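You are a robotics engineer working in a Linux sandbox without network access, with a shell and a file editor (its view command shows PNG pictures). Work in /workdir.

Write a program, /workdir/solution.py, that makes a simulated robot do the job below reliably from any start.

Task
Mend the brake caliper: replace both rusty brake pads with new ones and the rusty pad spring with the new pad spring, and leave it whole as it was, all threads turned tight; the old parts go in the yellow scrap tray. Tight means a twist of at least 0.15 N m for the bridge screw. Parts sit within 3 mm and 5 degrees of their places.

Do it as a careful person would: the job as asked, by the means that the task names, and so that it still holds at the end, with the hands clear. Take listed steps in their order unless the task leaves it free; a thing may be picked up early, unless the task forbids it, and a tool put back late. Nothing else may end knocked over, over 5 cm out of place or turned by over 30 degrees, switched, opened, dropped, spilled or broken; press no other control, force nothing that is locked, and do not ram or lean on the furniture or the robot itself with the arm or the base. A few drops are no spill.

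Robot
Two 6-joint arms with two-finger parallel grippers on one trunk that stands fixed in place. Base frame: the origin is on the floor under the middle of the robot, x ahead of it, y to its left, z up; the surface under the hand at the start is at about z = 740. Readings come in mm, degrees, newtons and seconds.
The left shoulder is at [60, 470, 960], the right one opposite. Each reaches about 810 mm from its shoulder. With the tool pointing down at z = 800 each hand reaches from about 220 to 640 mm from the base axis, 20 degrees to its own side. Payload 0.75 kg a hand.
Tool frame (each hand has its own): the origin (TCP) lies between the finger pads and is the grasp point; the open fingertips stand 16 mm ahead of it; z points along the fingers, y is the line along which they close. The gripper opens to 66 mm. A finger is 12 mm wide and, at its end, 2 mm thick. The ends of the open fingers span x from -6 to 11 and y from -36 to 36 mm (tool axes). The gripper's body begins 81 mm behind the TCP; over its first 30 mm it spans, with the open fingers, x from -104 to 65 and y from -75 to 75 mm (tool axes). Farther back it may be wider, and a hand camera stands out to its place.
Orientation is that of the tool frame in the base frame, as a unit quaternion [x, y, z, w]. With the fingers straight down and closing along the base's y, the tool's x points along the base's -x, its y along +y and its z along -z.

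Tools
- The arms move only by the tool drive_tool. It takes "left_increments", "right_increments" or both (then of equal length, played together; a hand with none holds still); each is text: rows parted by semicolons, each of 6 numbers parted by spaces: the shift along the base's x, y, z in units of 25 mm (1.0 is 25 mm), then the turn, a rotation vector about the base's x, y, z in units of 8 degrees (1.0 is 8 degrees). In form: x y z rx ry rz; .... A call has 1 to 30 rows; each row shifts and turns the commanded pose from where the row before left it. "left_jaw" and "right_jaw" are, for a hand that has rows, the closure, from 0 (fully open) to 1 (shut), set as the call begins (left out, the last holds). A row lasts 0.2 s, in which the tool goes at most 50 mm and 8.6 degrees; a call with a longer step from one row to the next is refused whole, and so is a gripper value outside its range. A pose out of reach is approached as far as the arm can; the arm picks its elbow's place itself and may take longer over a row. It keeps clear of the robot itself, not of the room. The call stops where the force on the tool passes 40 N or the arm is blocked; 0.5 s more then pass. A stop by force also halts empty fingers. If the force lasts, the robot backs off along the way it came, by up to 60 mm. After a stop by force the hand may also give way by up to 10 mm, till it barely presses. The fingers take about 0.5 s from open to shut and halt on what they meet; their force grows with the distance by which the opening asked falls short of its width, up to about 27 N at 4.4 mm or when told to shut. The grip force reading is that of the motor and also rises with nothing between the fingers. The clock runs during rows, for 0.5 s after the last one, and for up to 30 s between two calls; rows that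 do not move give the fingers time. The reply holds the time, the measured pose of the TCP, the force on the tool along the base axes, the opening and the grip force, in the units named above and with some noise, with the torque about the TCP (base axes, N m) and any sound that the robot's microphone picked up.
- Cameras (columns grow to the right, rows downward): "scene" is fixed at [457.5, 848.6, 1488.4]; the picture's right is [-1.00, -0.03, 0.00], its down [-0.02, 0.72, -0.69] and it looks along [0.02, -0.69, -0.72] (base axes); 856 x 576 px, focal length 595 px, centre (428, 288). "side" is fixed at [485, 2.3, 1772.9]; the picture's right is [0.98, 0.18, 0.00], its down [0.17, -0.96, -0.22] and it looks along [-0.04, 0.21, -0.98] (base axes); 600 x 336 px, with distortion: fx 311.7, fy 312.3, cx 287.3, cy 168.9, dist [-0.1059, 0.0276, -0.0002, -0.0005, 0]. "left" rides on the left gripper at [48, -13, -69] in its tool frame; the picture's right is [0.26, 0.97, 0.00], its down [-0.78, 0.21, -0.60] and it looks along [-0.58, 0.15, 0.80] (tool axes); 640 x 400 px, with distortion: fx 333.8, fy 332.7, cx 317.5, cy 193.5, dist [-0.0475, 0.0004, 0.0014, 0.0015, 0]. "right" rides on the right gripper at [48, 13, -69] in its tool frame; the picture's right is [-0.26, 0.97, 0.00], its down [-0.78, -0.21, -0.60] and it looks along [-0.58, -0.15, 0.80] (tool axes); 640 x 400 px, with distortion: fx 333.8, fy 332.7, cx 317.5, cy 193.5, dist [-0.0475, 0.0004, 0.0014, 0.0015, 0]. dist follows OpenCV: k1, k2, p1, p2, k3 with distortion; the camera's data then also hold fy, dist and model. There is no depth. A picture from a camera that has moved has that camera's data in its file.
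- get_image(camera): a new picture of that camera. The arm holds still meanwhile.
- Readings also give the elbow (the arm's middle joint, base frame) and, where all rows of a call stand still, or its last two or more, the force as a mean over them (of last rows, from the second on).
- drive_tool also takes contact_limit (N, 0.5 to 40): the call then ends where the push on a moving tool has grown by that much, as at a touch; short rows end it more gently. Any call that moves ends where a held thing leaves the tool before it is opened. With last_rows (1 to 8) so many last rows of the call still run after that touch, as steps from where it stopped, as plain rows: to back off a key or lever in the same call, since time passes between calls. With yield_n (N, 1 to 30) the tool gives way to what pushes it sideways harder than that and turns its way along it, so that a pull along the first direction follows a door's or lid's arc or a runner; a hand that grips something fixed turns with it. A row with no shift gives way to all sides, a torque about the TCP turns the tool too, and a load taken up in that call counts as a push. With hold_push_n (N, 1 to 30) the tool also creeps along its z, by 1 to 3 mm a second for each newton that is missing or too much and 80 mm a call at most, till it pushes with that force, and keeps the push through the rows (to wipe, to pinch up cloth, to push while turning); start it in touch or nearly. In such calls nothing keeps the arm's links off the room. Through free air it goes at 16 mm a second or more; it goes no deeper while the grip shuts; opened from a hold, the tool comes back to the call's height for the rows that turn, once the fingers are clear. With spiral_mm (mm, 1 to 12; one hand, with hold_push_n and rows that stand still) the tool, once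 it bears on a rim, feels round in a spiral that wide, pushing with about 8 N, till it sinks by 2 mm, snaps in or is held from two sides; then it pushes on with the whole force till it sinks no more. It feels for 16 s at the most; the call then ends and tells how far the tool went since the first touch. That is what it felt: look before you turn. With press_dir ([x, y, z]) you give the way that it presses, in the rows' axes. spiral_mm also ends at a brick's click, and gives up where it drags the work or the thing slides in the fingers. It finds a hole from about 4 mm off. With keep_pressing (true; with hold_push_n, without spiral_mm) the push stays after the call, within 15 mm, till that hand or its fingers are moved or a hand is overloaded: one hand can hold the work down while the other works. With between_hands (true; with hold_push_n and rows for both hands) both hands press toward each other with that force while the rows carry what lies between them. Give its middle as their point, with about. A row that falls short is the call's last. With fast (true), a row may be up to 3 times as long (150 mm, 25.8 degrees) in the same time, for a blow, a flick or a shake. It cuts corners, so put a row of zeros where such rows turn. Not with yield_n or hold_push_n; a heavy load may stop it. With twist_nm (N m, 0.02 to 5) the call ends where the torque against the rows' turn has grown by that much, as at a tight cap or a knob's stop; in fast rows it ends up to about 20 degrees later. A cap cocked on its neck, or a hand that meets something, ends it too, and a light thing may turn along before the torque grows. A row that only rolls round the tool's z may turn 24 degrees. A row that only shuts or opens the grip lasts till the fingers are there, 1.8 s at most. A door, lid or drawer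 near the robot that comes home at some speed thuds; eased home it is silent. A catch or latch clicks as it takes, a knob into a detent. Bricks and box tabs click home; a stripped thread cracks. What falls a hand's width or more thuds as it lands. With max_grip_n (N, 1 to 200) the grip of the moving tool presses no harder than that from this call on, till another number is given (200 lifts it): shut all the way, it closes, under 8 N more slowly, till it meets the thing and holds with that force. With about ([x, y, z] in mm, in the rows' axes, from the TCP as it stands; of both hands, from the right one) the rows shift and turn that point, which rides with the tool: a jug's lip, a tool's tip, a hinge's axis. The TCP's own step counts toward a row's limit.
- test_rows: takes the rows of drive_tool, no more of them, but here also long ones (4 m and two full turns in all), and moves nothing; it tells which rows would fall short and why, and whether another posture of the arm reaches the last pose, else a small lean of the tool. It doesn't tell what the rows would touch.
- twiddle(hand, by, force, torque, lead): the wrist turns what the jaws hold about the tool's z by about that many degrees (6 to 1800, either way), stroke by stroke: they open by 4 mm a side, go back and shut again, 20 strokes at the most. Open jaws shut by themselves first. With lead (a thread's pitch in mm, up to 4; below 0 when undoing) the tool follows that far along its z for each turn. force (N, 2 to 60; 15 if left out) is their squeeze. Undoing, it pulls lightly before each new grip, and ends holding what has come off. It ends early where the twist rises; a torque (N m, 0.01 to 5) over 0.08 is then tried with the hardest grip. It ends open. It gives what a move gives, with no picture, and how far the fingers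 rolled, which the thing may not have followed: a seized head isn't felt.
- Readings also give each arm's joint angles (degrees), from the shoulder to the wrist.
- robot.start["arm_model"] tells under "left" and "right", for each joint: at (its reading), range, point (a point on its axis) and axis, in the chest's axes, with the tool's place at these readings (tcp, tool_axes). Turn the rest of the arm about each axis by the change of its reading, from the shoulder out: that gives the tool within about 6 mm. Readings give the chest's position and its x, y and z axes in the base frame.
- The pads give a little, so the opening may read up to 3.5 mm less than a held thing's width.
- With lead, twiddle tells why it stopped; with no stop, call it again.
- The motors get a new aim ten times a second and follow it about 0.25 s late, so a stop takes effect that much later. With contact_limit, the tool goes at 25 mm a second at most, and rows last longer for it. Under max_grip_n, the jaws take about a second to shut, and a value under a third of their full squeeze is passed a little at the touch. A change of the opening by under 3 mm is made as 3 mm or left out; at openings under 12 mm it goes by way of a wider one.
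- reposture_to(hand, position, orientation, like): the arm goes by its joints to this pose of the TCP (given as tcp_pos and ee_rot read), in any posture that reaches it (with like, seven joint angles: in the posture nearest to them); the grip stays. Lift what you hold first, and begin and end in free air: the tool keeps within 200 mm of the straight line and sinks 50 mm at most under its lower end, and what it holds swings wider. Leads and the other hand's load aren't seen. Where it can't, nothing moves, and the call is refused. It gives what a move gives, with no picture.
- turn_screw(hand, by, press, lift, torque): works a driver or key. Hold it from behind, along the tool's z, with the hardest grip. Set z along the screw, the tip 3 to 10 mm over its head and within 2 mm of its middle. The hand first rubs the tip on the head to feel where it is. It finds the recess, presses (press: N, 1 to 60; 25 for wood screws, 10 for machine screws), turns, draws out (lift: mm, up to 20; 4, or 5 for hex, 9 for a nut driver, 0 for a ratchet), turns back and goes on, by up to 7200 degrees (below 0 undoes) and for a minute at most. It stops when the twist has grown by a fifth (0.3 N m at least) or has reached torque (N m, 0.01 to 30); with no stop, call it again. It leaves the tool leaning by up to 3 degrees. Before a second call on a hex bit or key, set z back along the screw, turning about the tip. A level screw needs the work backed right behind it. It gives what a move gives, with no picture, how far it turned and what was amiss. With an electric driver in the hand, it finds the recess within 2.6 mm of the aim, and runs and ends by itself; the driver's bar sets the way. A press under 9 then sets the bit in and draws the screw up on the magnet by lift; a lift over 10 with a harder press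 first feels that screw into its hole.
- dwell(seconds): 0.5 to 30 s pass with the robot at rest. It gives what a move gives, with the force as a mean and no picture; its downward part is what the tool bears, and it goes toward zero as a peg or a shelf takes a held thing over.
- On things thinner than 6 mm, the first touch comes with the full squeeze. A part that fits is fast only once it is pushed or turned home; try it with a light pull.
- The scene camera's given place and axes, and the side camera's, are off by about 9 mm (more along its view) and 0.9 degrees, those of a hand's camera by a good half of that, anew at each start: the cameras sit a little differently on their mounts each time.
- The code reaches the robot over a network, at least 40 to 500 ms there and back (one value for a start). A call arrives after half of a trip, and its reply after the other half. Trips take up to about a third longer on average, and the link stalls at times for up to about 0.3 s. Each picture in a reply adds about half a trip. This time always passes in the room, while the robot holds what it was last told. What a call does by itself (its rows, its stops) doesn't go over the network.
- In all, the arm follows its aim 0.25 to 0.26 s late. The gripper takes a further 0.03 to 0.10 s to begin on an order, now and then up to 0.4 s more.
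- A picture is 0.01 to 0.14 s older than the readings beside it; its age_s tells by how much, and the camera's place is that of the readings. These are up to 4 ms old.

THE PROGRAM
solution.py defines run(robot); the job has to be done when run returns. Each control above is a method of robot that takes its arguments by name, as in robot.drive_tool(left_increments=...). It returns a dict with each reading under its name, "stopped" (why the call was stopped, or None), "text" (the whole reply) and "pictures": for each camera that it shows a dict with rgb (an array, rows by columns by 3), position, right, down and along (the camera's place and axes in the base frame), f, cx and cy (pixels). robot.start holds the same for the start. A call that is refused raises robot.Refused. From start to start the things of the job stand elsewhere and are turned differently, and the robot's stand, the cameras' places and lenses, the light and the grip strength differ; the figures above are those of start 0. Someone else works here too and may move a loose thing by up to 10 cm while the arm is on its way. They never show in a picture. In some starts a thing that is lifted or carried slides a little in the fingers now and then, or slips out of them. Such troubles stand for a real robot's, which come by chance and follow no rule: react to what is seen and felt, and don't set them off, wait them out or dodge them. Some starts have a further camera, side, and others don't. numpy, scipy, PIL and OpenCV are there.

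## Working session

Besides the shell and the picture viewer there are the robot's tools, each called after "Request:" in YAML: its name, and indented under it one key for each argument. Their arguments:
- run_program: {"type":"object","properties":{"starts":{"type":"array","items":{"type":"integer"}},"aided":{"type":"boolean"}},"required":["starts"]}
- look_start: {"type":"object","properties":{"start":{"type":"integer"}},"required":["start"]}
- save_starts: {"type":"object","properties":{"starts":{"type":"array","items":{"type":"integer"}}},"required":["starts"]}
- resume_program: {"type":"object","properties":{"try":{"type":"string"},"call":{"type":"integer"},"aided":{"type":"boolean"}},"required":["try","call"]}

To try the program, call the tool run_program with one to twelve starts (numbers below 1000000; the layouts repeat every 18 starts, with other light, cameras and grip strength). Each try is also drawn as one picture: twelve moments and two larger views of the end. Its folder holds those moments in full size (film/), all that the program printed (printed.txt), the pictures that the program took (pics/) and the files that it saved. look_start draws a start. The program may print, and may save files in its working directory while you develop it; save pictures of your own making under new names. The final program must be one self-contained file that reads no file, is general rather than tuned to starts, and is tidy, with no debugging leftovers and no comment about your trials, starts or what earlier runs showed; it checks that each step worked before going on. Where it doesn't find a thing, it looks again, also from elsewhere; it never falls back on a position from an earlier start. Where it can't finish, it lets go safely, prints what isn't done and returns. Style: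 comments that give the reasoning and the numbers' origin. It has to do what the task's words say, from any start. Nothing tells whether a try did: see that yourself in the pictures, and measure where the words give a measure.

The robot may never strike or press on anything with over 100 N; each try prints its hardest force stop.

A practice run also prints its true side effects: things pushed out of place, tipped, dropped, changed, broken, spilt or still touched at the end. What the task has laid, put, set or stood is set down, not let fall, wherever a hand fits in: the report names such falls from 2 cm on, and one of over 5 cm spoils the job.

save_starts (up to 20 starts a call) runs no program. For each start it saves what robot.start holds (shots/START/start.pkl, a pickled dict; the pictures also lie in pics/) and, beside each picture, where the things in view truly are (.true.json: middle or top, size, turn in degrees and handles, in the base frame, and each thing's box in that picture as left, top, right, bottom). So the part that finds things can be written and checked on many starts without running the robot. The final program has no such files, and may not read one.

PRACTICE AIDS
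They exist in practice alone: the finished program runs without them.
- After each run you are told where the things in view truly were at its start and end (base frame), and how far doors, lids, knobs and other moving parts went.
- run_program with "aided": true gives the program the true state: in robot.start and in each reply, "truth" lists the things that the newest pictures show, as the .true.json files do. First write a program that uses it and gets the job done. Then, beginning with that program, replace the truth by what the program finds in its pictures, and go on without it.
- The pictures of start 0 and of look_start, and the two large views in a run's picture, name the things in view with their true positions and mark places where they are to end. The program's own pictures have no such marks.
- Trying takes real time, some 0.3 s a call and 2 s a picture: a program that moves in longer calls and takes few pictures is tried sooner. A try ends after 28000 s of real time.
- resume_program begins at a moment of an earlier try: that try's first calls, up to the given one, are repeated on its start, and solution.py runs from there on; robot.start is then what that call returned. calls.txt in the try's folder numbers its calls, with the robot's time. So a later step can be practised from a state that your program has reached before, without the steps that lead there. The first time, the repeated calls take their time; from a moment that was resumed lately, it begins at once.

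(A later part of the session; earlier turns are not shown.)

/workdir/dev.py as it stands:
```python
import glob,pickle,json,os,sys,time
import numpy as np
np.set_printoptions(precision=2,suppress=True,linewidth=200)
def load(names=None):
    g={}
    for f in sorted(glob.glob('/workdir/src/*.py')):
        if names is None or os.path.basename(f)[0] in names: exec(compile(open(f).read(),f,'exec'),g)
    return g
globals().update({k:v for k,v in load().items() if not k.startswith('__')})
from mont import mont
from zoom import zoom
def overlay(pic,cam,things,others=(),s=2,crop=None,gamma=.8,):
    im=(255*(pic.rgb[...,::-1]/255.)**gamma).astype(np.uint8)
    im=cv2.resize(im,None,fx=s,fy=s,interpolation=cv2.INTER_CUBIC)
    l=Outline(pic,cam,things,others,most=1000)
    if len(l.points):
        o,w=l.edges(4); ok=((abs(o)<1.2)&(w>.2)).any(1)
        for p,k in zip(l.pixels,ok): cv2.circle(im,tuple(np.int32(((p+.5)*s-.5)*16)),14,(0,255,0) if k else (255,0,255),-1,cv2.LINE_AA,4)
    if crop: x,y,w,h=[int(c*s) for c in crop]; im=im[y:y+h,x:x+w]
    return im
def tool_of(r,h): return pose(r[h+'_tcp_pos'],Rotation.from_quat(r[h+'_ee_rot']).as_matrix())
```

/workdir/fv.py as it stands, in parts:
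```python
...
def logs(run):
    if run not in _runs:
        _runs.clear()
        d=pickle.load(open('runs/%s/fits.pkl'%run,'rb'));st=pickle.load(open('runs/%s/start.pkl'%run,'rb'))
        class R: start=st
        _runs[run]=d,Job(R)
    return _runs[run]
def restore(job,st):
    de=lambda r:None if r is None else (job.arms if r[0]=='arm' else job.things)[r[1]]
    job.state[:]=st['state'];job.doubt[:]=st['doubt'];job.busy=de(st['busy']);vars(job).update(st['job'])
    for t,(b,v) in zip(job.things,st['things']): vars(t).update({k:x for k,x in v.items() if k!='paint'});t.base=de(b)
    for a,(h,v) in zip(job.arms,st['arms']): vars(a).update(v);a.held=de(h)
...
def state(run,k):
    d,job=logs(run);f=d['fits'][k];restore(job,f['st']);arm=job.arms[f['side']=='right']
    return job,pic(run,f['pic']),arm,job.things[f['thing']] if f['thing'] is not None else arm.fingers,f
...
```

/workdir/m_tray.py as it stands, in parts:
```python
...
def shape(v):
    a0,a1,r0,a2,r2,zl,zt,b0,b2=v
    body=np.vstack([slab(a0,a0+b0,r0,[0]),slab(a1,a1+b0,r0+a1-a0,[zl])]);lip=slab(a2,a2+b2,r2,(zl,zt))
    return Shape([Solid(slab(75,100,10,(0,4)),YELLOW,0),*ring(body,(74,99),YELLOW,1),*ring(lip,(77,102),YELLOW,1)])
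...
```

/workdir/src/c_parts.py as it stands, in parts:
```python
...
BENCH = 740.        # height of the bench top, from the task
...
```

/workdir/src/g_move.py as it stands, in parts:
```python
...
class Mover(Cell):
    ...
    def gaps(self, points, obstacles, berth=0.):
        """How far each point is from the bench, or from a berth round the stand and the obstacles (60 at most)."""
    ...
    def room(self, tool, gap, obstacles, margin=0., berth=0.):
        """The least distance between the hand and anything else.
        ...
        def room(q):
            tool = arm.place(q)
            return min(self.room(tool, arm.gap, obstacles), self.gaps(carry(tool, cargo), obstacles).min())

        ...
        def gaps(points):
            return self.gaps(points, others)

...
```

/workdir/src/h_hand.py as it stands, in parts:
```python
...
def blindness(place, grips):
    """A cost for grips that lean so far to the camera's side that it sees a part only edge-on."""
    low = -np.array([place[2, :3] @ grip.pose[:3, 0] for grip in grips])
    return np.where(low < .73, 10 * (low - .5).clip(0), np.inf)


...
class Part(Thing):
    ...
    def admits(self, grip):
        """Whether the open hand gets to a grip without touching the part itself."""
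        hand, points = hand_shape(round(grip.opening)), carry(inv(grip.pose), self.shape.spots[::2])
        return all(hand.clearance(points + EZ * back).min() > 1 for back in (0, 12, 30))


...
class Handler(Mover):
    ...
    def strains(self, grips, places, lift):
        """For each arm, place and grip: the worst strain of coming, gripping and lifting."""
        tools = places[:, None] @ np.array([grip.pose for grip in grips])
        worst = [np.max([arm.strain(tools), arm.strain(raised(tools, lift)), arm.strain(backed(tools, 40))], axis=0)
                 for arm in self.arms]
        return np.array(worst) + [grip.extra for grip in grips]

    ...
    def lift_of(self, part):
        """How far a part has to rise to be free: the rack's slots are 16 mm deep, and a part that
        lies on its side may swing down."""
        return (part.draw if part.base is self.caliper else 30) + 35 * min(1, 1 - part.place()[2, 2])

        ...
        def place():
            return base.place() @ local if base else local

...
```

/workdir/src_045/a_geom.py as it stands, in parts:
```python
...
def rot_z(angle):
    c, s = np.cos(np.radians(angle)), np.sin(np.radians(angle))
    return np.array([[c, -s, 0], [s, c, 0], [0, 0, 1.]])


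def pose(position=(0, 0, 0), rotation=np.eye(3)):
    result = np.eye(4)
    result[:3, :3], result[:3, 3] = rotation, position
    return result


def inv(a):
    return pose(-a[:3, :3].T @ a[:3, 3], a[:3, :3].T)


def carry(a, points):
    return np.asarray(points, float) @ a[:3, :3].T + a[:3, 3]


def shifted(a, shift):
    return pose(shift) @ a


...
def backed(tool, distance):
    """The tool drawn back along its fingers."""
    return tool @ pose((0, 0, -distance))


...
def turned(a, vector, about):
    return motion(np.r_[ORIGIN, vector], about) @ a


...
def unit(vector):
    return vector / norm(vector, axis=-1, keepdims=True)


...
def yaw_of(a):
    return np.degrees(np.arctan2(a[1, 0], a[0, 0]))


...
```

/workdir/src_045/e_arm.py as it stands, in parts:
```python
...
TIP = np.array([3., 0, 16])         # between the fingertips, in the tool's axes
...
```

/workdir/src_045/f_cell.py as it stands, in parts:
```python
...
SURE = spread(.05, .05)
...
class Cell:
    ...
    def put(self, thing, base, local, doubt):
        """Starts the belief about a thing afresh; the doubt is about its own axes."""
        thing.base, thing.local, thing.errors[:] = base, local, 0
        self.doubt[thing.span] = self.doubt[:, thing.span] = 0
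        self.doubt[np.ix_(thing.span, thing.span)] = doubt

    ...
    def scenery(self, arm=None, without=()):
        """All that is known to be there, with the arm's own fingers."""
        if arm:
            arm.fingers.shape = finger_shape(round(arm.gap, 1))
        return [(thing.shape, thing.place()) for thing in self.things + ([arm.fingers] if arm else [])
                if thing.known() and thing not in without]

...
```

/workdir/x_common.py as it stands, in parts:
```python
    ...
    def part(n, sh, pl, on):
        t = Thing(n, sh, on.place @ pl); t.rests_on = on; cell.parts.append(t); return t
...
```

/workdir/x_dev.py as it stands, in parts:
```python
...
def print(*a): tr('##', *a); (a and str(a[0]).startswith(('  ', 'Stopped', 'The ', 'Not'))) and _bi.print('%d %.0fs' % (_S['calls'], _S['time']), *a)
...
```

```bash
cd /workdir; cat > t_tmp.py <<'E'
from fv import *
job,p,arm,thing,f=state('051_start112',90);part=job.old_spring;here=part.place()
grips=[*part.grips,*part.makeshifts]
s=job.strains(grips,here[None],job.lift_of(part)).min(0)[0];b=blindness(here,grips)
print(len(grips),np.isfinite(s).sum(),np.isfinite(s+b).sum(),job.lift_of(part),here)
n=0
for g in np.argsort(s+b)[:np.isfinite(s+b).sum()]:
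    G_=grips[g];t=here@G_.pose
    if not part.admits(G_): continue
    rooms=[job.room(backed(t,k),gap,job.scenery(without=[part]),3.5) for k,gap in ((0,G_.opening),(40,G_.opening),(0,G_.width))]
    free=job.room(t,G_.opening,[],3.5)
    n+=1
    if n<25: print('%.1f %.1f'%(s[g],b[g]),G_.width,'z',t[:3,2],'tip',carry(t,TIP)[2].round(1),np.array(rooms),'%.1f'%free)
print(n)
E
python3 t_tmp.py; grep -n "def hand_shape" -B3 -A22 src/c_parts.py
```

```text
6988 157 133 65 [[  0.7    0.71   0.01 570.12]
 [  0.71  -0.7    0.   160.95]
 [  0.01   0.    -1.   752.86]
 [  0.     0.     0.     1.  ]]
2.4 0.0 37.3 z [ 0.13 -0.12 -0.98] tip 741.9 [-2.84  4.49 -2.  ] 0.9
2.9 0.0 37.3 z [ 0.25 -0.24 -0.94] tip 742.2 [-4.42  3.99 -4.42] 0.3
2.9 0.0 37.3 z [ 0.25 -0.24 -0.94] tip 742.1 [-3.7   7.77 -3.63] 0.3
3.1 0.0 37.3 z [ 0.13 -0.12 -0.98] tip 743.9 [-3.37  4.55 -0.52] 2.9
3.5 0.0 37.3 z [ 0.19 -0.18 -0.96] tip 744.6 [-4.82  6.67 -4.86] 3.2
3.5 0.0 37.3 z [ 0.25 -0.24 -0.94] tip 744.1 [-4.21  4.26 -2.92] 2.2
3.5 0.0 37.3 z [ 0.25 -0.24 -0.94] tip 744.0 [-3.34  8.14 -3.38] 2.1
3.6 0.0 37.3 z [ 0.13 -0.12 -0.98] tip 745.3 [-3.77  4.59 -0.49] 4.3
3.9 0.0 37.3 z [ 0.36 -0.35 -0.86] tip 742.6 [-4.51  6.07 -4.51] -0.1
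3.9 0.0 37.3 z [ 0.36 -0.35 -0.86] tip 742.5 [-5.55  6.52 -5.33] -0.1
4.0 0.0 37.3 z [ 0.13 -0.12 -0.98] tip 742.0 [-5.63  3.33 -4.76] 1.0
4.0 0.0 37.3 z [ 0.25 -0.24 -0.94] tip 745.5 [-4.36  4.35 -1.87] 3.6
4.0 0.0 37.3 z [ 0.25 -0.24 -0.94] tip 745.4 [-1.93  8.42 -1.97] 3.6
4.1 0.0 37.3 z [ 0.13 -0.12 -0.98] tip 746.8 [-3.2   5.17  0.1 ] 5.8
4.4 0.0 37.3 z [ 0.13 -0.12 -0.98] tip 747.8 [-2.71  6.16  0.59] 6.8
4.5 0.0 37.3 z [ 0.19 -0.18 -0.96] tip 747.5 [-3.41  8.89 -3.45] 6.1
4.5 0.0 37.3 z [ 0.36 -0.35 -0.86] tip 742.5 [-7.17  4.38 -8.68] -0.1
4.5 0.0 37.3 z [ 0.36 -0.35 -0.86] tip 742.6 [-3.62  7.47 -3.93] -0.1
4.5 0.0 37.3 z [ 0.25 -0.24 -0.94] tip 746.9 [-4.51  4.44 -0.46] 5.0
4.5 0.0 37.3 z [ 0.25 -0.24 -0.94] tip 746.8 [-1.83  8.69 -1.45] 5.0
4.6 0.0 37.3 z [ 0.36 -0.35 -0.86] tip 744.3 [-2.77  7.38 -2.77] 1.7
4.6 0.0 37.3 z [ 0.36 -0.35 -0.86] tip 744.2 [-5.33  5.81 -5.3 ] 1.6
4.6 0.0 37.3 z [ 0.13 -0.12 -0.98] tip 743.9 [-5.43  4.29 -3.13] 2.9
4.6 0.0 37.3 z [ 0.01  0.   -1.  ] tip 744.3 [-2.6   4.37 -1.63] 4.2
90
39-
40-
41-@lru_cache(maxsize=70)
42:def hand_shape(gap):
43-    """What may touch things: the fingers, their rail, the motor, a camera on either side, the wrist."""
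44-    y = gap / 2
45-    bow = np.vstack([box((-17.5, 17), (y + 4, y + 21), [-23]), box((-23, 23), (y + 6, y + 38), [-40]),
46-                     box((-19, 19), (y + 6, y + 42), [-80])])
47-    rail = np.vstack([box((-21, 21), (-75, 75), (-79, -103)), box((-24, 33), (-25, 25), (-79, -103))])
48-    housing = np.vstack([box([x], (-22, 22), [z]) for x, z in ((-103, -94), (-113, -117), (-72, -140),
49-                                                               (-25, -105), (-25, -140))])
50-    bodies = [bow, bow * (1, -1, 1), rail, box((-30, 30), (-32, 32), (-100, -190)), housing,
51-              box((36, 66), (-25, 25), (-65, -95)), box((-38, 38), (-38, 38), (-165, -240))]
52-    return Shape([*finger_shape(gap).solids[::2], *(Solid(points, DARK) for points in bodies)])
53-
54-
55-def stand_shape():
56-    """The table that the arms stand on; it is higher than the bench."""
57-    return Shape([Solid(box((-200, 235), (-700, 700), (0, 150)), DARK, 0)])
58-
59-
60-def ring(points, halves, paint, trust):
61-    """Four solids that make up a convex body with an upright rectangular opening through it."""
62-    solids = []
63-    for side in (1, -1):
64-        for axis, half in enumerate(halves):
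```

```bash
cd /workdir; cat > t_cover.py <<'E'
# how often a fallen part near the caliper offers no grip, under various relaxations
from fv import *
rng=np.random.default_rng(int(sys.argv[1]))
def feasible(job,part,grips,margin):
    here=part.place();others=job.scenery(without=[part])
    costs=job.strains(grips,here[None],job.lift_of(part)).min(0)[0]+blindness(here,grips)
    for g in np.argsort(costs)[:np.isfinite(costs).sum()]:
        G_=grips[g];t=here@G_.pose
        if all(job.room(backed(t,k),gap,others,margin)>0 for k,gap in ((0,G_.opening),(40,G_.opening),(20,G_.opening),(0,G_.width))) and part.admits(G_): return True
    return False
def variants(part,grips,here):
    up=here[2,:3];out=[]
    ok=[g for g in grips if (here@g.pose)[2,2]<-.5]
    for g in ok:
        tip=carry(g.pose,TIP);side=unit(np.cross(up,g.pose[:3,1]))
        for skew,slant in ((20,0),(-20,0),(0,12),(0,-12),(20,12),(20,-12),(-20,12),(-20,-12)):
            p=turned(turned(g.pose,side*slant,tip),up*skew,tip);p=shifted(p,up*.4*g.opening*abs(np.sin(np.radians(slant))))
            out.append(g._replace(pose=p,opening=g.opening+4*(skew!=0)))
    return out
res=[]
for run in sys.argv[2:]:
    d,job=logs(run)
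    for n in range(30):
        restore(job,pickle.load(open('runs/%s/ck04.pkl'%run,'rb'))['st'])
        kind=rng.integers(4);part=job.old_spring if kind<2 else job.old_pads[0]
        rest=[part.flats[0],part.flats[-1],part.flats[1],part.flats[-1]][kind]
        job.put(part,None,None,SURE);others=job.scenery()
        while True:
            xy=job.caliper.place()[:2,3]+rng.normal(0,1,2)*(75,120);P=pose((*xy,0),rot_z(rng.uniform(0,360)))@rest
            pts=carry(P,part.shape.spots);job.floor=0;g=job.gaps(pts,others).min();job.floor=BENCH
            if 1<g<45: break
        job.put(part,None,P,SURE);grips=[*part.grips,*part.makeshifts]
        r=[feasible(job,part,grips,3.5)]
        for f in (lambda:feasible(job,part,grips,0),lambda:feasible(job,part,grips,-3)): r.append(r[-1] or f())
        V=None if r[0] else variants(part,grips,P)
        r.append(r[0] or feasible(job,part,V,3.5));r.append(r[-1] or r[1] or feasible(job,part,V,0));r.append(r[-1] or r[2] or feasible(job,part,V,-3))
        res.append([kind,*r])
        if not r[-1]: print(run,kind,(xy-job.caliper.place()[:2,3]).round(),round(yaw_of(P@inv(rest))),'gap %.0f'%g)
res=np.array(res,float)
for k in range(4): print(k,(res[:,0]==k).sum(),res[res[:,0]==k,1:].mean(0))
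E
(python3 t_cover.py 1 051_start112 051_start117 046_start108 > m1.txt &  python3 t_cover.py 2 051_start113 051_start123 046_start109 > m2.txt; wait); cat m1.txt m2.txt; grep -n "def caliper_shape" -A32 src/c_parts.py
```

```text
051_start112 0 [109.  -6.] -178 gap 27
051_start112 0 [104. -10.] 17 gap 13
051_start112 2 [114.  -0.] 36 gap 4
051_start117 3 [102. -23.] 175 gap 5
051_start117 3 [110.  62.] -172 gap 13
046_start108 3 [ 122. -130.] 30 gap 28
046_start108 1 [104. -89.] 14 gap 14
0 21 [0.81 0.81 0.9  0.81 0.86 0.9 ]
1 18 [0.78 0.83 0.83 0.89 0.94 0.94]
2 23 [0.74 0.74 0.74 0.83 0.87 0.96]
3 28 [0.64 0.68 0.71 0.86 0.89 0.89]
051_start113 1 [147.  25.] 88 gap 44
051_start113 0 [99. 36.] -10 gap 12
051_start113 1 [109.  66.] 160 gap 15
051_start113 1 [114.  11.] -140 gap 12
051_start113 3 [120.  70.] -90 gap 17
051_start123 3 [120. -46.] 76 gap 17
051_start123 1 [ 87. -25.] -15 gap 2
051_start123 2 [117. -85.] 29 gap 10
051_start123 3 [117. -42.] 18 gap 22
051_start123 3 [ 100. -125.] -22 gap 10
0 22 [0.91 0.91 0.95 0.95 0.95 0.95]
1 27 [0.78 0.81 0.81 0.85 0.85 0.85]
2 22 [0.73 0.73 0.82 0.91 0.95 0.95]
3 19 [0.74 0.74 0.79 0.79 0.79 0.79]
72:def caliper_shape():
73-    """Lengthwise along y. The window for the pads is 52 by 84; four pieces surround it."""
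74-    face = slab(37.9, 67.7, 6.5, (DECK - .4, DECK - .2))
75-    body = np.vstack([slab(38, 67.8, 6.5, [DECK - .4]), slab(40.7, 70.5, 10, [DECK - 3.2]),
76-                      slab(41.7, 71.5, 10, (44, DECK - 6)), slab(38.7, 68.5, 10, [39])])
77-    solids = [Solid(box((-61.7, 61.7), (-103.8, 103.8), (0, 9.7)), TEAL),
78-              Solid(box((-10.5, 10.5), (-72, 72), (9, 74)), STEEL, 0),
79-              *ring(face, (26, 42), GREY, 1), *ring(body, (26.3, 42.3), RED, .3)]
80-    for side in (1, -1):
81-        solids += [Solid(box((side * 26, side * 26.3), (-42, 42), (40, DECK - .4)), DARK, 0),
82-                   Solid(box((-26, 26), (side * 42, side * 42.3), (40, DECK - .4)), DARK, 0),
83-                   Solid(np.vstack([box((-10, 10), [side * 60, side * 72], (9, 57)),
84-                                    box((-10, 10), [side * 90], (9, 35))]), STEEL, 0),
85-                   Solid(disc(5.5, (DECK - 1, DECK + 4), (0, side * SCREW_SPAN), 3), STEEL, 0)]
86-        for end in (1, -1):
87-            piston = np.vstack([disc(20.7, (side * 36, side * 52.2), (end * 21, 66), 4),
88-                                disc(17.7, [side * 55.2], (end * 21, 66), 4)])
89-            solids += [Solid(across(piston), RED, .2),
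90-                       Solid(across(disc(6.4, (side * 38, side * 50.4), (end * 58, 76), 3)), DARK, .1),
91-                       Solid(disc(5.3, (9.7, 14), (side * 49.3, end * 91.3), 3), STEEL, .3)]
92-    return Shape(solids)
93-
94-
95-def rack_shape():
96-    """The rack of new pads; its two slots run along y."""
97-    return Shape([Solid(box((-42, 42), (-50, 50), (0, 19.5)), DARK),
98-                  Solid(box((-42, 42), (-66, 66), (0, 3)), DARK),
99-                  *(Solid(disc(5.3, (3, 8), (0, y), 3), STEEL, .3) for y in (-58, 58))])
100-
101-
102-def key_shape():
103-    """The hex key in its block, about the key's shaft; the block runs along +y."""
104-    handle = np.vstack([slab(37.7, 8.7, 6, (100, 112)), slab(34.7, 4.7, 3, (96, 116))])
```

```bash
cd /workdir; grep -n "square" src_025/*.py src_045/*.py | cut -c1-170; grep -h "pick .*spring.* x[1-9]" -A14 runs/0[345]*/trace.txt | grep "pick\|shut\|refit\|learn.*spring" | cut -c1-140 | grep -A2 "shut" | head -50; cat src/a_geom.py | sed -n 15,114p
```

```text
src_025/h_hand.py:146:        # Shutting centres the part and squares it to the fingers; in their plane it stays put.
src_045/h_hand.py:288:        # Shutting centres the part and squares it to the fingers; in their plane it stays put.
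src_045/j_job.py:22:    # A skew grip turns the spring square to the fingers as they shut.
 430   893   shut 37.0 force 24
 432   895   learn#73 p59 r rusty spring ok 137/1.00 d 0.9/0.5 at [ -73.1 -174.2   38.7] yaw -20 tilt 0 ERR [-1.1 -1.2 -0.3] yaw -0 tilt 0
 436   917   learn#74 p60 r rusty spring ok 124/0.99 d 2.3/2.1 at [-129.6  175.    27.2] yaw 1 tilt 2 ERR [-0.6 -1.   0.2] yaw -0 tilt 2
--
 577  1293   shut 18.9 force 26
 595  1347   learn#146 p108 r new spring ok 137/0.99 d 0.6/0.3 at [114.3  22.9   6.5] yaw 48 tilt 0 ERR [0.3 0.9 0.5] yaw 0 tilt 0
 597  1349   learn#147 p109 r new spring ok 135/0.99 d 0.1/0.1 at [114.3  23.    6.5] yaw 48 tilt 0 ERR [0.3 1.  0.5] yaw 0 tilt 0
--
 652  1298   shut 18.1 force 28
 655  1300   learn#156 p116 r new spring NO 35/0.34 d 0.0/0.0 at [115.   17.4  37.7] yaw 22 tilt 1 ERR [-5.   0.4  0.7] yaw -24 tilt 13
 655  1300   learn#157 p116 r new spring ok 107/0.91 d 0.4/1.3 at [119.   16.3  37.2] yaw 46 tilt 12 ERR [-1.  -0.7  0.2] yaw -0 tilt 13
--
 508  1201   shut 37.3 force 23
 511  1206   learn#94 p79 l rusty spring ok 112/0.90 d 0.6/0.4 at [ 35.  130.7  69.6] yaw -180 tilt 179 ERR [-0.   0.7  0.6] yaw 0 tilt 179
 514  1216   learn#96 p80 l rusty spring ok 116/0.95 d 0.0/0.1 at [ 23.  316.5  63.7] yaw -98 tilt 180 ERR [ 0.  -0.5 -0.3] yaw 0 tilt 179
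--
1919  4499   shut 17.7 force 30
 365   770 pick rusty spring right w 20 x1.0 lean 9 [46. 55. 70.  7. 63. 29.] at [-104.6   32.5   15.4] yaw -170 tilt 29 ERR [ 0.4 -0.5  0.4
 368   783   learn#77 p67 r rusty spring ok 138/0.95 d 0.4/0.1 at [-104.7   32.5   15.4] yaw -170 tilt 29 ERR [ 0.3 -0.5  0.4] yaw -0 tilt 2
--
 376   791   shut 20.1 force 33
 378   793   learn#80 p70 r rusty spring ok 166/0.92 d 1.0/1.7 at [-103.7   32.6   48. ] yaw -170 tilt 27 ERR [ 0.3 -0.4  1. ] yaw -0 tilt 2
 382   810   learn#81 p71 r rusty spring ok 157/0.89 d 0.1/0.1 at [ -57.5 -199.3   28.8] yaw 160 tilt 0 ERR [-0.5 -0.3 -0.2] yaw 1 tilt 1
--
 492  1007   shut 37.1 force 33
 495  1012   learn#99 p95 l rusty spring ok 145/0.95 d 1.0/1.0 at [-129.9   82.    71. ] yaw 147 tilt 174 ERR [ 0.1 -0.   1. ] yaw -0 tilt 1
 515  1054   learn#100 p99 l rusty spring ok 124/0.86 d 1.2/0.4 at [ 38.5 244.7  10.7] yaw -158 tilt 180 ERR [ 1.5 -0.3  0.7] yaw -0 tilt 18
--
 535  1083   shut 37.1 force 33
 554  1127   learn#109 p108 l rusty spring ok 119/0.82 d 1.3/1.1 at [ 38.3 244.1  10.3] yaw -159 tilt 180 ERR [1.3 0.1 0.3] yaw 0 tilt 180
 559  1136 pick rusty spring left w 37.3 x2.7 lean 10 [-39.  66.  48.  -2.  58.  33.] at [ 38.4 244.3  10.7] yaw -159 tilt 180 ERR [1.4 0.3 
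--
 573  1153   shut 37.1 force 33
 576  1158   learn#118 p114 l rusty spring ok 147/0.97 d 1.1/0.5 at [ 36.5 241.8  77.3] yaw -159 tilt 180 ERR [ 0.5 -0.2  0.3] yaw 0 tilt 18
 578  1160   learn#120 p115 l rusty spring ok 141/0.93 d 0.0/0.1 at [ 44.1 264.8  65.1] yaw -158 tilt 180 ERR [ 0.1 -0.2  1.1] yaw 0 tilt 18
--
 855  1606   shut 19.0 force 34
 857  1608   learn#203 p171 r new spring ok 119/0.70 d 4.1/23.3 at [122.   15.3  36.8] yaw 45 tilt 4 ERR [ 0.   0.3 -0.2] yaw -3 tilt 6
 861  1626   learn#204 p172 r new spring NO 120/0.69 d 0.0/0.0 at [ -57.7 -198.5   33.2] yaw 160 tilt 0 ERR [-1.7 -0.5  0.2] yaw -2 tilt 2
--
 587  1204   shut 18.0 force 28
 589  1206   learn#153 p115 r new spring NO 48/0.29 d 0.0/0.0 at [118.5  17.8  36.7] yaw 22 tilt 0 ERR [-5.5  0.8  1.7] yaw -27 tilt 7
 589  1206   learn#154 p115 r new spring ok 145/0.83 d 0.0/0.2 at [124.5  17.6  35.7] yaw 49 tilt 7 ERR [0.5 0.6 0.7] yaw 0 tilt 7
--
 742  1466   shut 37.3 force 23
 745  1471   learn#172 p125 r new spring ok 118/0.92 d 2.3/0.3 at [-93.3 -65.6  72. ] yaw -13 tilt 180 ERR [ 0.7 -0.6  0. ] yaw -0 tilt 180
 747  1475   learn#173 p126 r new spring ok 114/0.88 d 0.0/0.1 at [-153.6   44.6   33.2] yaw -1 tilt 179 ERR [ 0.4 -0.4  0.2] yaw 0 tilt 179
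--
 771  1532   shut 37.3 force 23
 774  1537   learn#177 p130 l new spring ok 133/0.97 d 1.1/0.4 at [-149.6   49.9   76. ] yaw -0 tilt 180 ERR [1.4 1.9 1. ] yaw -0 tilt 180

# ---------------------------------------------------------------------------------------------
# Poses. A pose is a 4 x 4 matrix in mm. A small change of a pose is six numbers: a shift in mm
# and a rotation vector in degrees, both along the base axes, turning about a named point.
# ---------------------------------------------------------------------------------------------

def turn(vector):
    return Rotation.from_rotvec(vector, degrees=True).as_matrix()


def turn_of(matrix):
    return Rotation.from_matrix(matrix).as_rotvec(degrees=True)


def rot_x(angle):
    c, s = np.cos(np.radians(angle)), np.sin(np.radians(angle))
    return np.array([[1., 0, 0], [0, c, -s], [0, s, c]])


def rot_y(angle):
    c, s = np.cos(np.radians(angle)), np.sin(np.radians(angle))
    return np.array([[c, 0, s], [0, 1., 0], [-s, 0, c]])


def rot_z(angle):
    c, s = np.cos(np.radians(angle)), np.sin(np.radians(angle))
    return np.array([[c, -s, 0], [s, c, 0], [0, 0, 1.]])


def pose(position=(0, 0, 0), rotation=np.eye(3)):
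    result = np.eye(4)
    result[:3, :3], result[:3, 3] = rotation, position
    return result


def inv(a):
    return pose(-a[:3, :3].T @ a[:3, 3], a[:3, :3].T)


def carry(a, points):
    return np.asarray(points, float) @ a[:3, :3].T + a[:3, 3]


def shifted(a, shift):
    return pose(shift) @ a


def raised(a, height):
    return shifted(a, EZ * height)


def backed(tool, distance):
    """The tool drawn back along its fingers."""
    return tool @ pose((0, 0, -distance))


def motion(change, about=ORIGIN):
    """The pose that applies a change of six numbers about the given point."""
    rotation = turn(change[3:])
    return pose(about + change[:3] - rotation @ about, rotation)


def turned(a, vector, about):
    return motion(np.r_[ORIGIN, vector], about) @ a


def change_between(a, b, about=None):
    """The six numbers that take pose a to pose b, about a's origin unless a point is given."""
    about = a[:3, 3] if about is None else about
    step = b @ inv(a)
    return np.r_[carry(step, about) - about, turn_of(step[:3, :3])]


def unit(vector):
    return vector / norm(vector, axis=-1, keepdims=True)


def angle_between(a, b):
    return np.degrees(np.arccos(np.clip(unit(a) @ unit(b), -1, 1)))


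def yaw_of(a):
    return np.degrees(np.arctan2(a[1, 0], a[0, 0]))


def wrapped(angle, period=360):
    return (angle + period / 2) % period - period / 2


def spread(mm, degrees):
    """Covariance of a change, from standard deviations (one number, or one for each axis)."""
    return np.diag(np.r_[np.ones(3) * mm, np.ones(3) * degrees] ** 2)


def lever(offset):
    """Maps a change about one point to the same change about a point lying `offset` from it."""
    result = np.eye(6)
    result[:3, 3:] = np.radians(np.cross(offset, np.eye(3)))
    return result
```

```bash
cd /workdir; sed -n 1,95p src/d_see.py; echo ......; sed -n '/^def patches/,$p' src/d_see.py; sed -n 17,38p src/c_parts.py
```

```text
# ---------------------------------------------------------------------------------------------
# Pictures, and fitting shapes to them.
# ---------------------------------------------------------------------------------------------

def camera_pose(data):
    axes = np.array([data["right"], data["down"], data["along"]], float).T
    return pose(data["position"], Rotation.from_matrix(axes).as_matrix())


def on_plane(camera, rays, height):
    """Where sight lines meet a level plane."""
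    rays = rays @ camera[:3, :3].T
    return camera[:3, 3] + rays * (height - camera[2, 3]) / np.minimum(rays[..., 2:], -1e-3)


def over_bench(points):
    return (points[..., 0] > 250) & (points[..., 0] < 850) & (abs(points[..., 1]) < 680)


def within_reach(points):
    return (points[..., 0] > 275) & (points[..., 0] < 750) & (abs(points[..., 1]) < 680)


class Lens:
    def __init__(self, data):
        self.size = np.array(np.shape(data["rgb"])[1::-1])
        self.focal = np.array([data["f"], data.get("fy", data["f"])], float)
        self.centre = np.array([data["cx"], data["cy"]], float)
        self.dist = np.array(data.get("dist", np.zeros(5)), float)

    def _bend(self, flat):
        k1, k2, p1, p2, k3 = self.dist
        x, y = flat[..., 0], flat[..., 1]
        r2 = np.minimum(x * x + y * y, 2.2)
        gain = 1 + r2 * (k1 + r2 * (k2 + r2 * k3))
        return np.stack([x * gain + 2 * p1 * x * y + p2 * (r2 + 2 * x * x),
                         y * gain + 2 * p2 * x * y + p1 * (r2 + 2 * y * y)], -1)

    def pixels(self, points):
        """Where points given in the camera's own axes show."""
        flat = points[..., :2] / np.maximum(points[..., 2:], 5.)
        return self._bend(np.clip(flat, -4, 4)) * self.focal + self.centre

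    def rays(self, pixels):
        """Sight lines through pixels, in the camera's own axes and of depth 1."""
        aim = (np.asarray(pixels, float) - self.centre) / self.focal
        flat = aim.copy()
        for _ in range(5):
            flat += aim - self._bend(flat)
        return np.concatenate([flat, np.ones_like(flat[..., :1])], -1)

    def shows(self, pixels, margin=3):
        return ((pixels >= margin) & (pixels <= self.size - 1 - margin)).all(-1)


class Picture(Lens):
    """A picture, and for each paint a map of how likely each pixel is to show it."""

    def __init__(self, data, cast=None):
        super().__init__(data)
        self.rgb, self.given, self.lens = np.asarray(data["rgb"], np.float32), camera_pose(data), Lens(data)
        self.grid = np.stack(np.meshgrid(np.arange(2, self.size[0], 4), np.arange(2, self.size[1], 4)), -1)
        self.cast = cast
        features = self._colour_features()
        odds = np.zeros((STEEL + 1, *self.rgb.shape[:2]), np.float32)
        for paint, mean, deviation in PAINTS:
            miss = (((features - np.float32(mean)) / np.float32(deviation)) ** 2).sum(2)
            odds[paint] = (1 + miss / 6) ** -4.5 / np.prod(deviation)
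        self.paint = odds / odds.sum(0)
        # A lining is as grey as the bench, only dimmer, by 0.35 to 1 in log brightness.
        self.paint[DIM] = self.paint[[GREY, DARK]].sum(0) * np.clip((.5 - abs(features[..., 0] + .68)) / .14, 0, 1)
        # Bright steel shines from dark grey to white, but always about 0.09 bluer than the bench.
        tint = cv2.GaussianBlur(features[..., 2], (0, 0), .9)
        self.paint[STEEL] = self.paint[GREY] * np.clip(np.minimum(tint - .03, .24 - tint) / .035, 0, 1)

    def _colour_features(self):
        """Log brightness, red-green and blue-yellow, all relative to the bench's grey."""
        logs = np.log(self.rgb[2::4, 2::4] + 10)
        light = logs.mean(2)
        grey = (np.ptp(logs, axis=2) < .33) & (light >= np.percentile(light, 95) - .45)
        if self.cast is None:
            bench = grey & over_bench(on_plane(self.given, self.rays(self.grid), BENCH))
            self.cast = np.median((logs - light[..., None])[bench], axis=0) if bench.any() else np.zeros(3)
        white = self.cast + (np.median(light[grey]) if grey.sum() > 100 else np.log(180))
        logs = np.log(cv2.GaussianBlur(self.rgb, (0, 0), .7) + 10) - np.float32(white - .05)
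        red, green, blue = np.moveaxis(logs, 2, 0)
        return np.dstack([(red + green + blue) / 3, red - green, blue - (red + green) / 2])

    def uncovered(self, camera, things):
        """For every fourth pixel, whether none of the things shows there."""
        depth = first_hit(camera, self.rays(self.grid.reshape(-1, 2)), things)[0]
        return np.isinf(depth).reshape(self.grid.shape[:2])


......
def patches(picture, camera, paint, height, size, free):
    """Points on a level plane where a paint gathers over about `size` mm, the strongest first."""
    points = np.stack(np.meshgrid(np.arange(250, 850, 4.), np.arange(-680, 680, 4.), [height]), -1)[:, :, 0]
    local = carry(inv(camera), points)
    pixels = picture.pixels(local)
    shown = picture.paint[paint] * cv2.resize(np.float32(free), tuple(picture.size))
    seen = sample(cv2.GaussianBlur(shown, (0, 0), 1), pixels) * picture.shows(pixels) * (local[..., 2] > 30)
    gathered = cv2.GaussianBlur(np.float32(seen), (0, 0), size / 12)
    peaks = (gathered == cv2.dilate(gathered, np.ones((9, 9)))) & (gathered > max(.04, .2 * gathered.max()))
    return points[peaks][np.argsort(-gathered[peaks])]


def hunt(picture, camera, shape, paint, rests, others):
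    """Places on the bench where the shape, in one of its resting poses, fits; the best first."""
    free = picture.uncovered(camera, others)
    marked = np.vstack([solid.points for solid in shape.solids if solid.paint == paint])
    size = np.ptp(marked, axis=0).prod() ** (1 / 3)
    steps = np.linspace(-1, 1, 15) * (8 + .3 * size)
    shifts = np.array([[x, y] for x in steps for y in steps])
    height = carry(rests[0], marked.mean(0))[2]
    paints, trials = blurred(picture.paint, 1.5), []
    for point in patches(picture, camera, paint, height, size, free)[:6]:
        for rest in rests:
            place = shifted(rest, (point - carry(rest, marked.mean(0))) * (1, 1, 0))
            line = Outline(picture, camera, [(shape, place)], margin=-40, most=100, side=2)
            if len(line.points) >= 12:
                pixels = line.pixels + np.tensordot(shifts, line.slopes(point)[..., :2], (1, 2))
                score = contrast(line, paints, np.pad(free, 1), pixels, 2.5) / (len(line.points) + 10)
                trials.append((score.max(), shifted(place, np.r_[shifts[score.argmax()], 0])))
    found = []
    for _, place in sorted(trials, key=lambda trial: -trial[0])[:4]:
        about = carry(place, shape.middle)
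        result = fit(picture, camera, [(shape, place)], others, spread((6, 6, 4), (1, 1, 8)), about)
        if result.good(14, .6):
            found.append((result.share - 3 / result.count, result.step @ place))
    return sorted(found, key=lambda entry: -entry[0])


class Witness:
    """What a picture says about a fallen part: by how much each pixel suits each paint better
    than it suits the things known to lie there."""

    def __init__(self, picture, camera, others):
        self.picture, self.camera, self.others = picture, camera, others
        self.depth, behind = (each.reshape(picture.grid.shape[:2]).repeat(4, 0).repeat(4, 1)
                              for each in first_hit(camera, picture.rays(picture.grid.reshape(-1, 2)), others))
        paints = picture.paint.copy()
        # Shadows on the bench and lit dark paint look like lining; steel may glare, or mirror the bench.
        steel = np.maximum(paints[STEEL], np.clip((picture.rgb.min(2) - 235) / 12, 0, 1))
        paints[DARK] = np.maximum(paints[DARK], paints[DIM])
        paints[STEEL] = (paints[GREY] + np.maximum(steel, .3 * paints[DIM])) / 2
        paints[GREY] *= 1 - np.maximum(steel, .6 * paints[DIM])
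        paints[DIM] *= 1 - steel
        self.gain = blurred(paints - np.take_along_axis(paints, behind[None], 0), 1.2)

    def says(self, points, paint):
        """The gain where these points show, and whether they do."""
        local = carry(inv(self.camera), points)
        pixels = self.picture.pixels(local)
        x, y = np.moveaxis(np.int32(pixels + .5).clip(0, self.picture.size - 1), -1, 0)
        shown = self.picture.shows(pixels) & (local[..., 2] > 30) & (local[..., 2] < self.depth[y, x] + 3)
        return self.gain[paint, y, x] * shown, shown


def lattice(*axes):
    return np.stack(np.meshgrid(*axes, indexing="ij"), -1)


def clusters(witnesses, paint, near, gaps):
    """Points around `near`, on or just over something, where the pictures agree on a paint."""
    span = np.arange(-210, 211, 6.)
    points = lattice(near[0] + span, near[1] + span, BENCH + np.arange(2, 170, 6.))
    gains, shown = zip(*(witness.says(points, paint) for witness in witnesses))
    ranked = np.sort(np.where(shown, gains, 1).clip(0), axis=0)
    agreed = (.85 * ranked[0] + .15 * ranked[-len(ranked) // 2] * (np.sum(shown, axis=0) > 2))
    agreed *= (np.sum(shown, axis=0) >= min(2, len(witnesses))) & within_reach(points)
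    agreed[agreed > .02] *= gaps(points[agreed > .02]) < 35
    mass = ndimage.gaussian_filter(agreed, 2.5)
    peaks = mass == ndimage.maximum_filter(mass, 11)
    mass /= 1 + (norm((points - near)[..., :2], axis=-1) / 120) ** 2
    peaks &= mass > max(.005, .15 * mass.max())
    return points[peaks][np.argsort(-mass[peaks])]


def presence(witnesses, shape, paint, place):
    """How clearly a shape's paint shows at a place: about 0.7 if it is there, under 0.2 if not."""
    skin, normals, paints = shape.skin(1500)
    sums = np.array([0., 5.])
    for witness in witnesses:
        facing = normals @ place[:3, :3].T @ unit(witness.camera[:3, 3] - place[:3, 3])
        sums += np.array(witness.says(carry(place, skin), paints)) @ (facing.clip(0) * (paints == paint))
    return sums[0] / sums[1]


def likeliest(witnesses, shape, point, gaps):
    """The poses near a point in which the shape covers most of what looks like it, with their scores.

    Many random attitudes are improved side by side. `gaps` tells how far points are from other
    things; the shape can neither lie in those nor float over them."""
    skin, normals, paints = shape.skin(450)
    span, chance = np.arange(-75, 76, 3.), np.random.default_rng(0)
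    room = np.array([gaps(sheet.reshape(-1, 3)).reshape(len(span), -1) for sheet in point + lattice(span, span, span)])
    sunk = (-1.5 - room).clip(0, 10)
    aloft = (span - np.maximum.accumulate(np.where(room < 0, span, -100), axis=2) - 4.5).clip(0, 15)

    def scores(turns, middles, every):
        points = (skin[::every] - shape.middle) @ turns.transpose(0, 2, 1) + middles[:, None]
        cells = tuple(np.moveaxis(np.int32((points - point - span[0]) / 3 + .5).clip(0, len(span) - 1), -1, 0))
        total = -.3 * sunk[cells].mean(1) - .006 * aloft[cells].min(1)
        for witness in witnesses:
            facing = (unit(witness.camera[:3, 3] - middles)[:, None] @ turns @ normals[::every].T)[:, 0]
            total += (witness.says(points, paints[::every])[0] * facing.clip(0)).mean(1)
        return total

    def improved(turns, middles, sizes, every):
        for size in sizes:
            steps = size * chance.standard_normal((len(turns), 24, 6)) * chance.random((len(turns), 24, 1))
            steps[:, 0] = 0
            turns = (turn(2 * steps[..., 3:].reshape(-1, 3)).reshape(-1, 24, 3, 3) @ turns[:, None]).reshape(-1, 3, 3)
            middles = (middles[:, None] + steps[..., :3]).reshape(-1, 3)
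            score = scores(turns, middles, every)
            best = score.reshape(-1, 24).argmax(1) + np.arange(0, len(score), 24)
            turns, middles = turns[best], middles[best]
        order = np.argsort(-score[best])
        return turns[order], middles[order], score[best][order]

    turns, middles = Rotation.random(4000, 0).as_matrix(), point + 9 * chance.standard_normal((4000, 3))
    best = np.argsort(-scores(turns, middles, 4))[:90]
    turns, middles, _ = improved(turns[best], middles[best], (12, 12, 10, 8, 8, 6, 6, 4), 4)
    # The parts look much alike when turned over or round, so the best few are tried in those ways too.
    flips = np.eye(3), rot_x(180), rot_y(180), rot_z(180)
    origins = (middles - turns @ shape.middle)[:7].repeat((15, 4, 4, 4, 4, 4, 4), 0)
    turns = np.array([*(rot_z(yaw) @ turns[0] for yaw in range(30, 360, 30)),
                      *(each @ flip for each in turns[:7] for flip in flips)])
    turns, middles, _ = improved(turns, origins + turns @ shape.middle, (10, 10, 8, 6, 6, 4, 4, 3, 3), 2)
    alike = np.einsum("aij,bij->ab", turns, turns) > 1 + 2 * np.cos(np.radians(18))
    best = np.flatnonzero(~np.tril(alike, -1).any(1))[:12]
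    turns, middles, score = improved(turns[best], middles[best], (4, 4, 3, 3, 2, 2, 2, 1.5, 1.5, 1, 1), 1)
    return [(score[k], pose(middles[k] - turns[k] @ shape.middle, turns[k]))
            for k in range(len(score)) if score[k] > .75 * score[0]]


def confirmed(witnesses, shape, score, place):
    """A guess fitted to each picture's outline in turn, and its score times the share that agreed."""
    doubt, about, shares = spread(3, 4), carry(place, shape.middle), []
    for witness in witnesses:
        result = fit(witness.picture, witness.camera, [(shape, place)], witness.others, doubt, about)
        shares.append(result.share * result.good(12, .5))
        if shares[-1]:
            place, doubt = result.step @ place, result.covariance + spread(.7, .3)
    return score * np.mean(shares), place

# Paint, then mean and deviation of colour_features() for it.
PAINTS = [(GREY, (-.1, 0, 0), (.3, .04, .07)), (DARK, (-1.3, 0, 0), (.35, .06, .08)),
          (YELLOW, (-.45, .17, -1.1), (.35, .08, .35)), (RED, (-.8, 1.0, -.5), (.3, .3, .2)),
          (RUST, (-1., .35, -.4), (.35, .1, .14)), (BLUE, (-.6, -.55, .85), (.35, .2, .25)),
          (TEAL, (-.85, -.45, .35), (.3, .13, .1)), (GREEN, (-.6, -.7, -.2), (.3, .2, .12))]


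def across(points):
    """Lays an upright prism along x: its outline then spans y and z."""
    return points[:, [2, 0, 1]]


@lru_cache(maxsize=200)
def finger_shape(gap):
    """Both fingers at an opening, in the tool's axes: a wedge to the tip, and the bow behind it."""
    y = gap / 2
    wedge = np.vstack([box((-2, 8), (y, y + 1.7), [16]), box((-16.6, 16.1), (y + 4, y + 19.7), [-25])])
    bow = np.vstack([box((-17.5, 17), (y + 4, y + 21), [-23]), box((-22, 20), [y + 38], [-36]),
                     box((-36, 27), (y + 9, y + 42), [-80])])
    return Shape([Solid(points * (1, side, 1), DARK, trust)
                  for side in (1, -1) for points, trust in ((wedge, 1), (bow, 0))])
```

```bash
cd /workdir; cat wv.py | head -40; python3 wv.py 051_start116:5
```

```text
# wv.py run:wit ... : replays a search for a fallen part -> v/wv.png
from fv import *
def witnesses(run,k):
    d,job=logs(run);w=d['wit'][k];restore(job,w['st']);part=job.things[w.get('thing',0)];part.last=w['point'];job.floor=BENCH
    ws=[]
    for n,cam in zip(w['pics'],w['cams']):
        arm=job.arms[d['pics'][n]['camera']=='right'];arm.fingers.shape=finger_shape(round(arm.gap,1));tool=cam@inv(arm.camera(np.eye(4)))
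        ws.append(Witness(pic(run,n),cam,[STAND,*job.scenery(),(arm.fingers.shape,tool)]))
    return job,part,ws,w
def crop(w,c,size=260,half=75):
    px=w.picture.pixels(carry(inv(w.camera),c));x,y=np.int32(np.clip(px,half,w.picture.size-half))-half;return (x,y,2*half,2*half)
if __name__=='__main__':
    rows=[]
    for a in sys.argv[1:]:
        run,k=a.split(':');job,part,ws,w=witnesses(run,int(k));job.witnesses=lambda p:ws;t0=time.time()
        found=job.whereabouts(part,part.last);name={'new pad':'new brake pad','new spring':'new pad spring','rusty pad':'rusty brake pad','rusty spring':'rusty pad spring','bridge':'pad bridge'}[part.name]
        ts=[t for t in w['truth'] or [] if t['name']==name];t=min(ts,key=lambda t:norm(np.array(t['centre'][:2])-w['point'][:2])) if ts else None
        print(a,'%.0fs'%(time.time()-t0),'true',t and (t['centre'],t.get('tilt')),'clusters',clusters(ws,part.paint,part.last,lambda p:job.gaps(p,job.scenery()))[:3].round().tolist(),'found',[(carry(p,part.shape.middle).round().tolist(),p[2,:3].round(2).tolist()) for p in found])
        c=carry(found[0],part.shape.middle) if found else [*clusters(ws,part.paint,part.last,lambda p:job.gaps(p,job.scenery())),w['point']][0];row=[]
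        for x in ws:
            cr=crop(x,c);s=220/150
            row.append(cv2.resize(overlay(x.picture,x.camera,[(part.shape,found[0] if found else pose((0,0,0)))],x.others,s,cr),(220,220)))
        if '-g' in os.environ.get('O',''):
          for x in ws:
            a,b,c_,d=crop(x,c);g=x.gain[:,b:b+d,a:a+c_];row.append(cv2.resize(np.uint8(np.dstack([g[part.paint],g[DIM],g[part.paint]*0]).clip(0,1)*255),(220,220)))
        rows.append(np.hstack(row))
    W=max(r.shape[1] for r in rows);rows=[np.pad(r,((0,0),(0,W-r.shape[1]),(0,0))) for r in rows]
    if W<700 and len(rows)>1: rows+=[rows[0]*0]*(len(rows)%2);rows=[np.hstack(rows[i:i+2]) for i in range(0,len(rows),2)]
    cv2.imwrite('v/wv.png',np.vstack(rows))
051_start116:5 6s true ([377.0, 100.0, 748.0], 0) clusters [[367.0, 141.0, 742.0], [385.0, 51.0, 742.0]] found [([375.0, 101.0, 746.0], [0.06, 0.01, 1.0]), ([377.0, 100.0, 751.0], [-0.14, 0.05, -0.99])]
```

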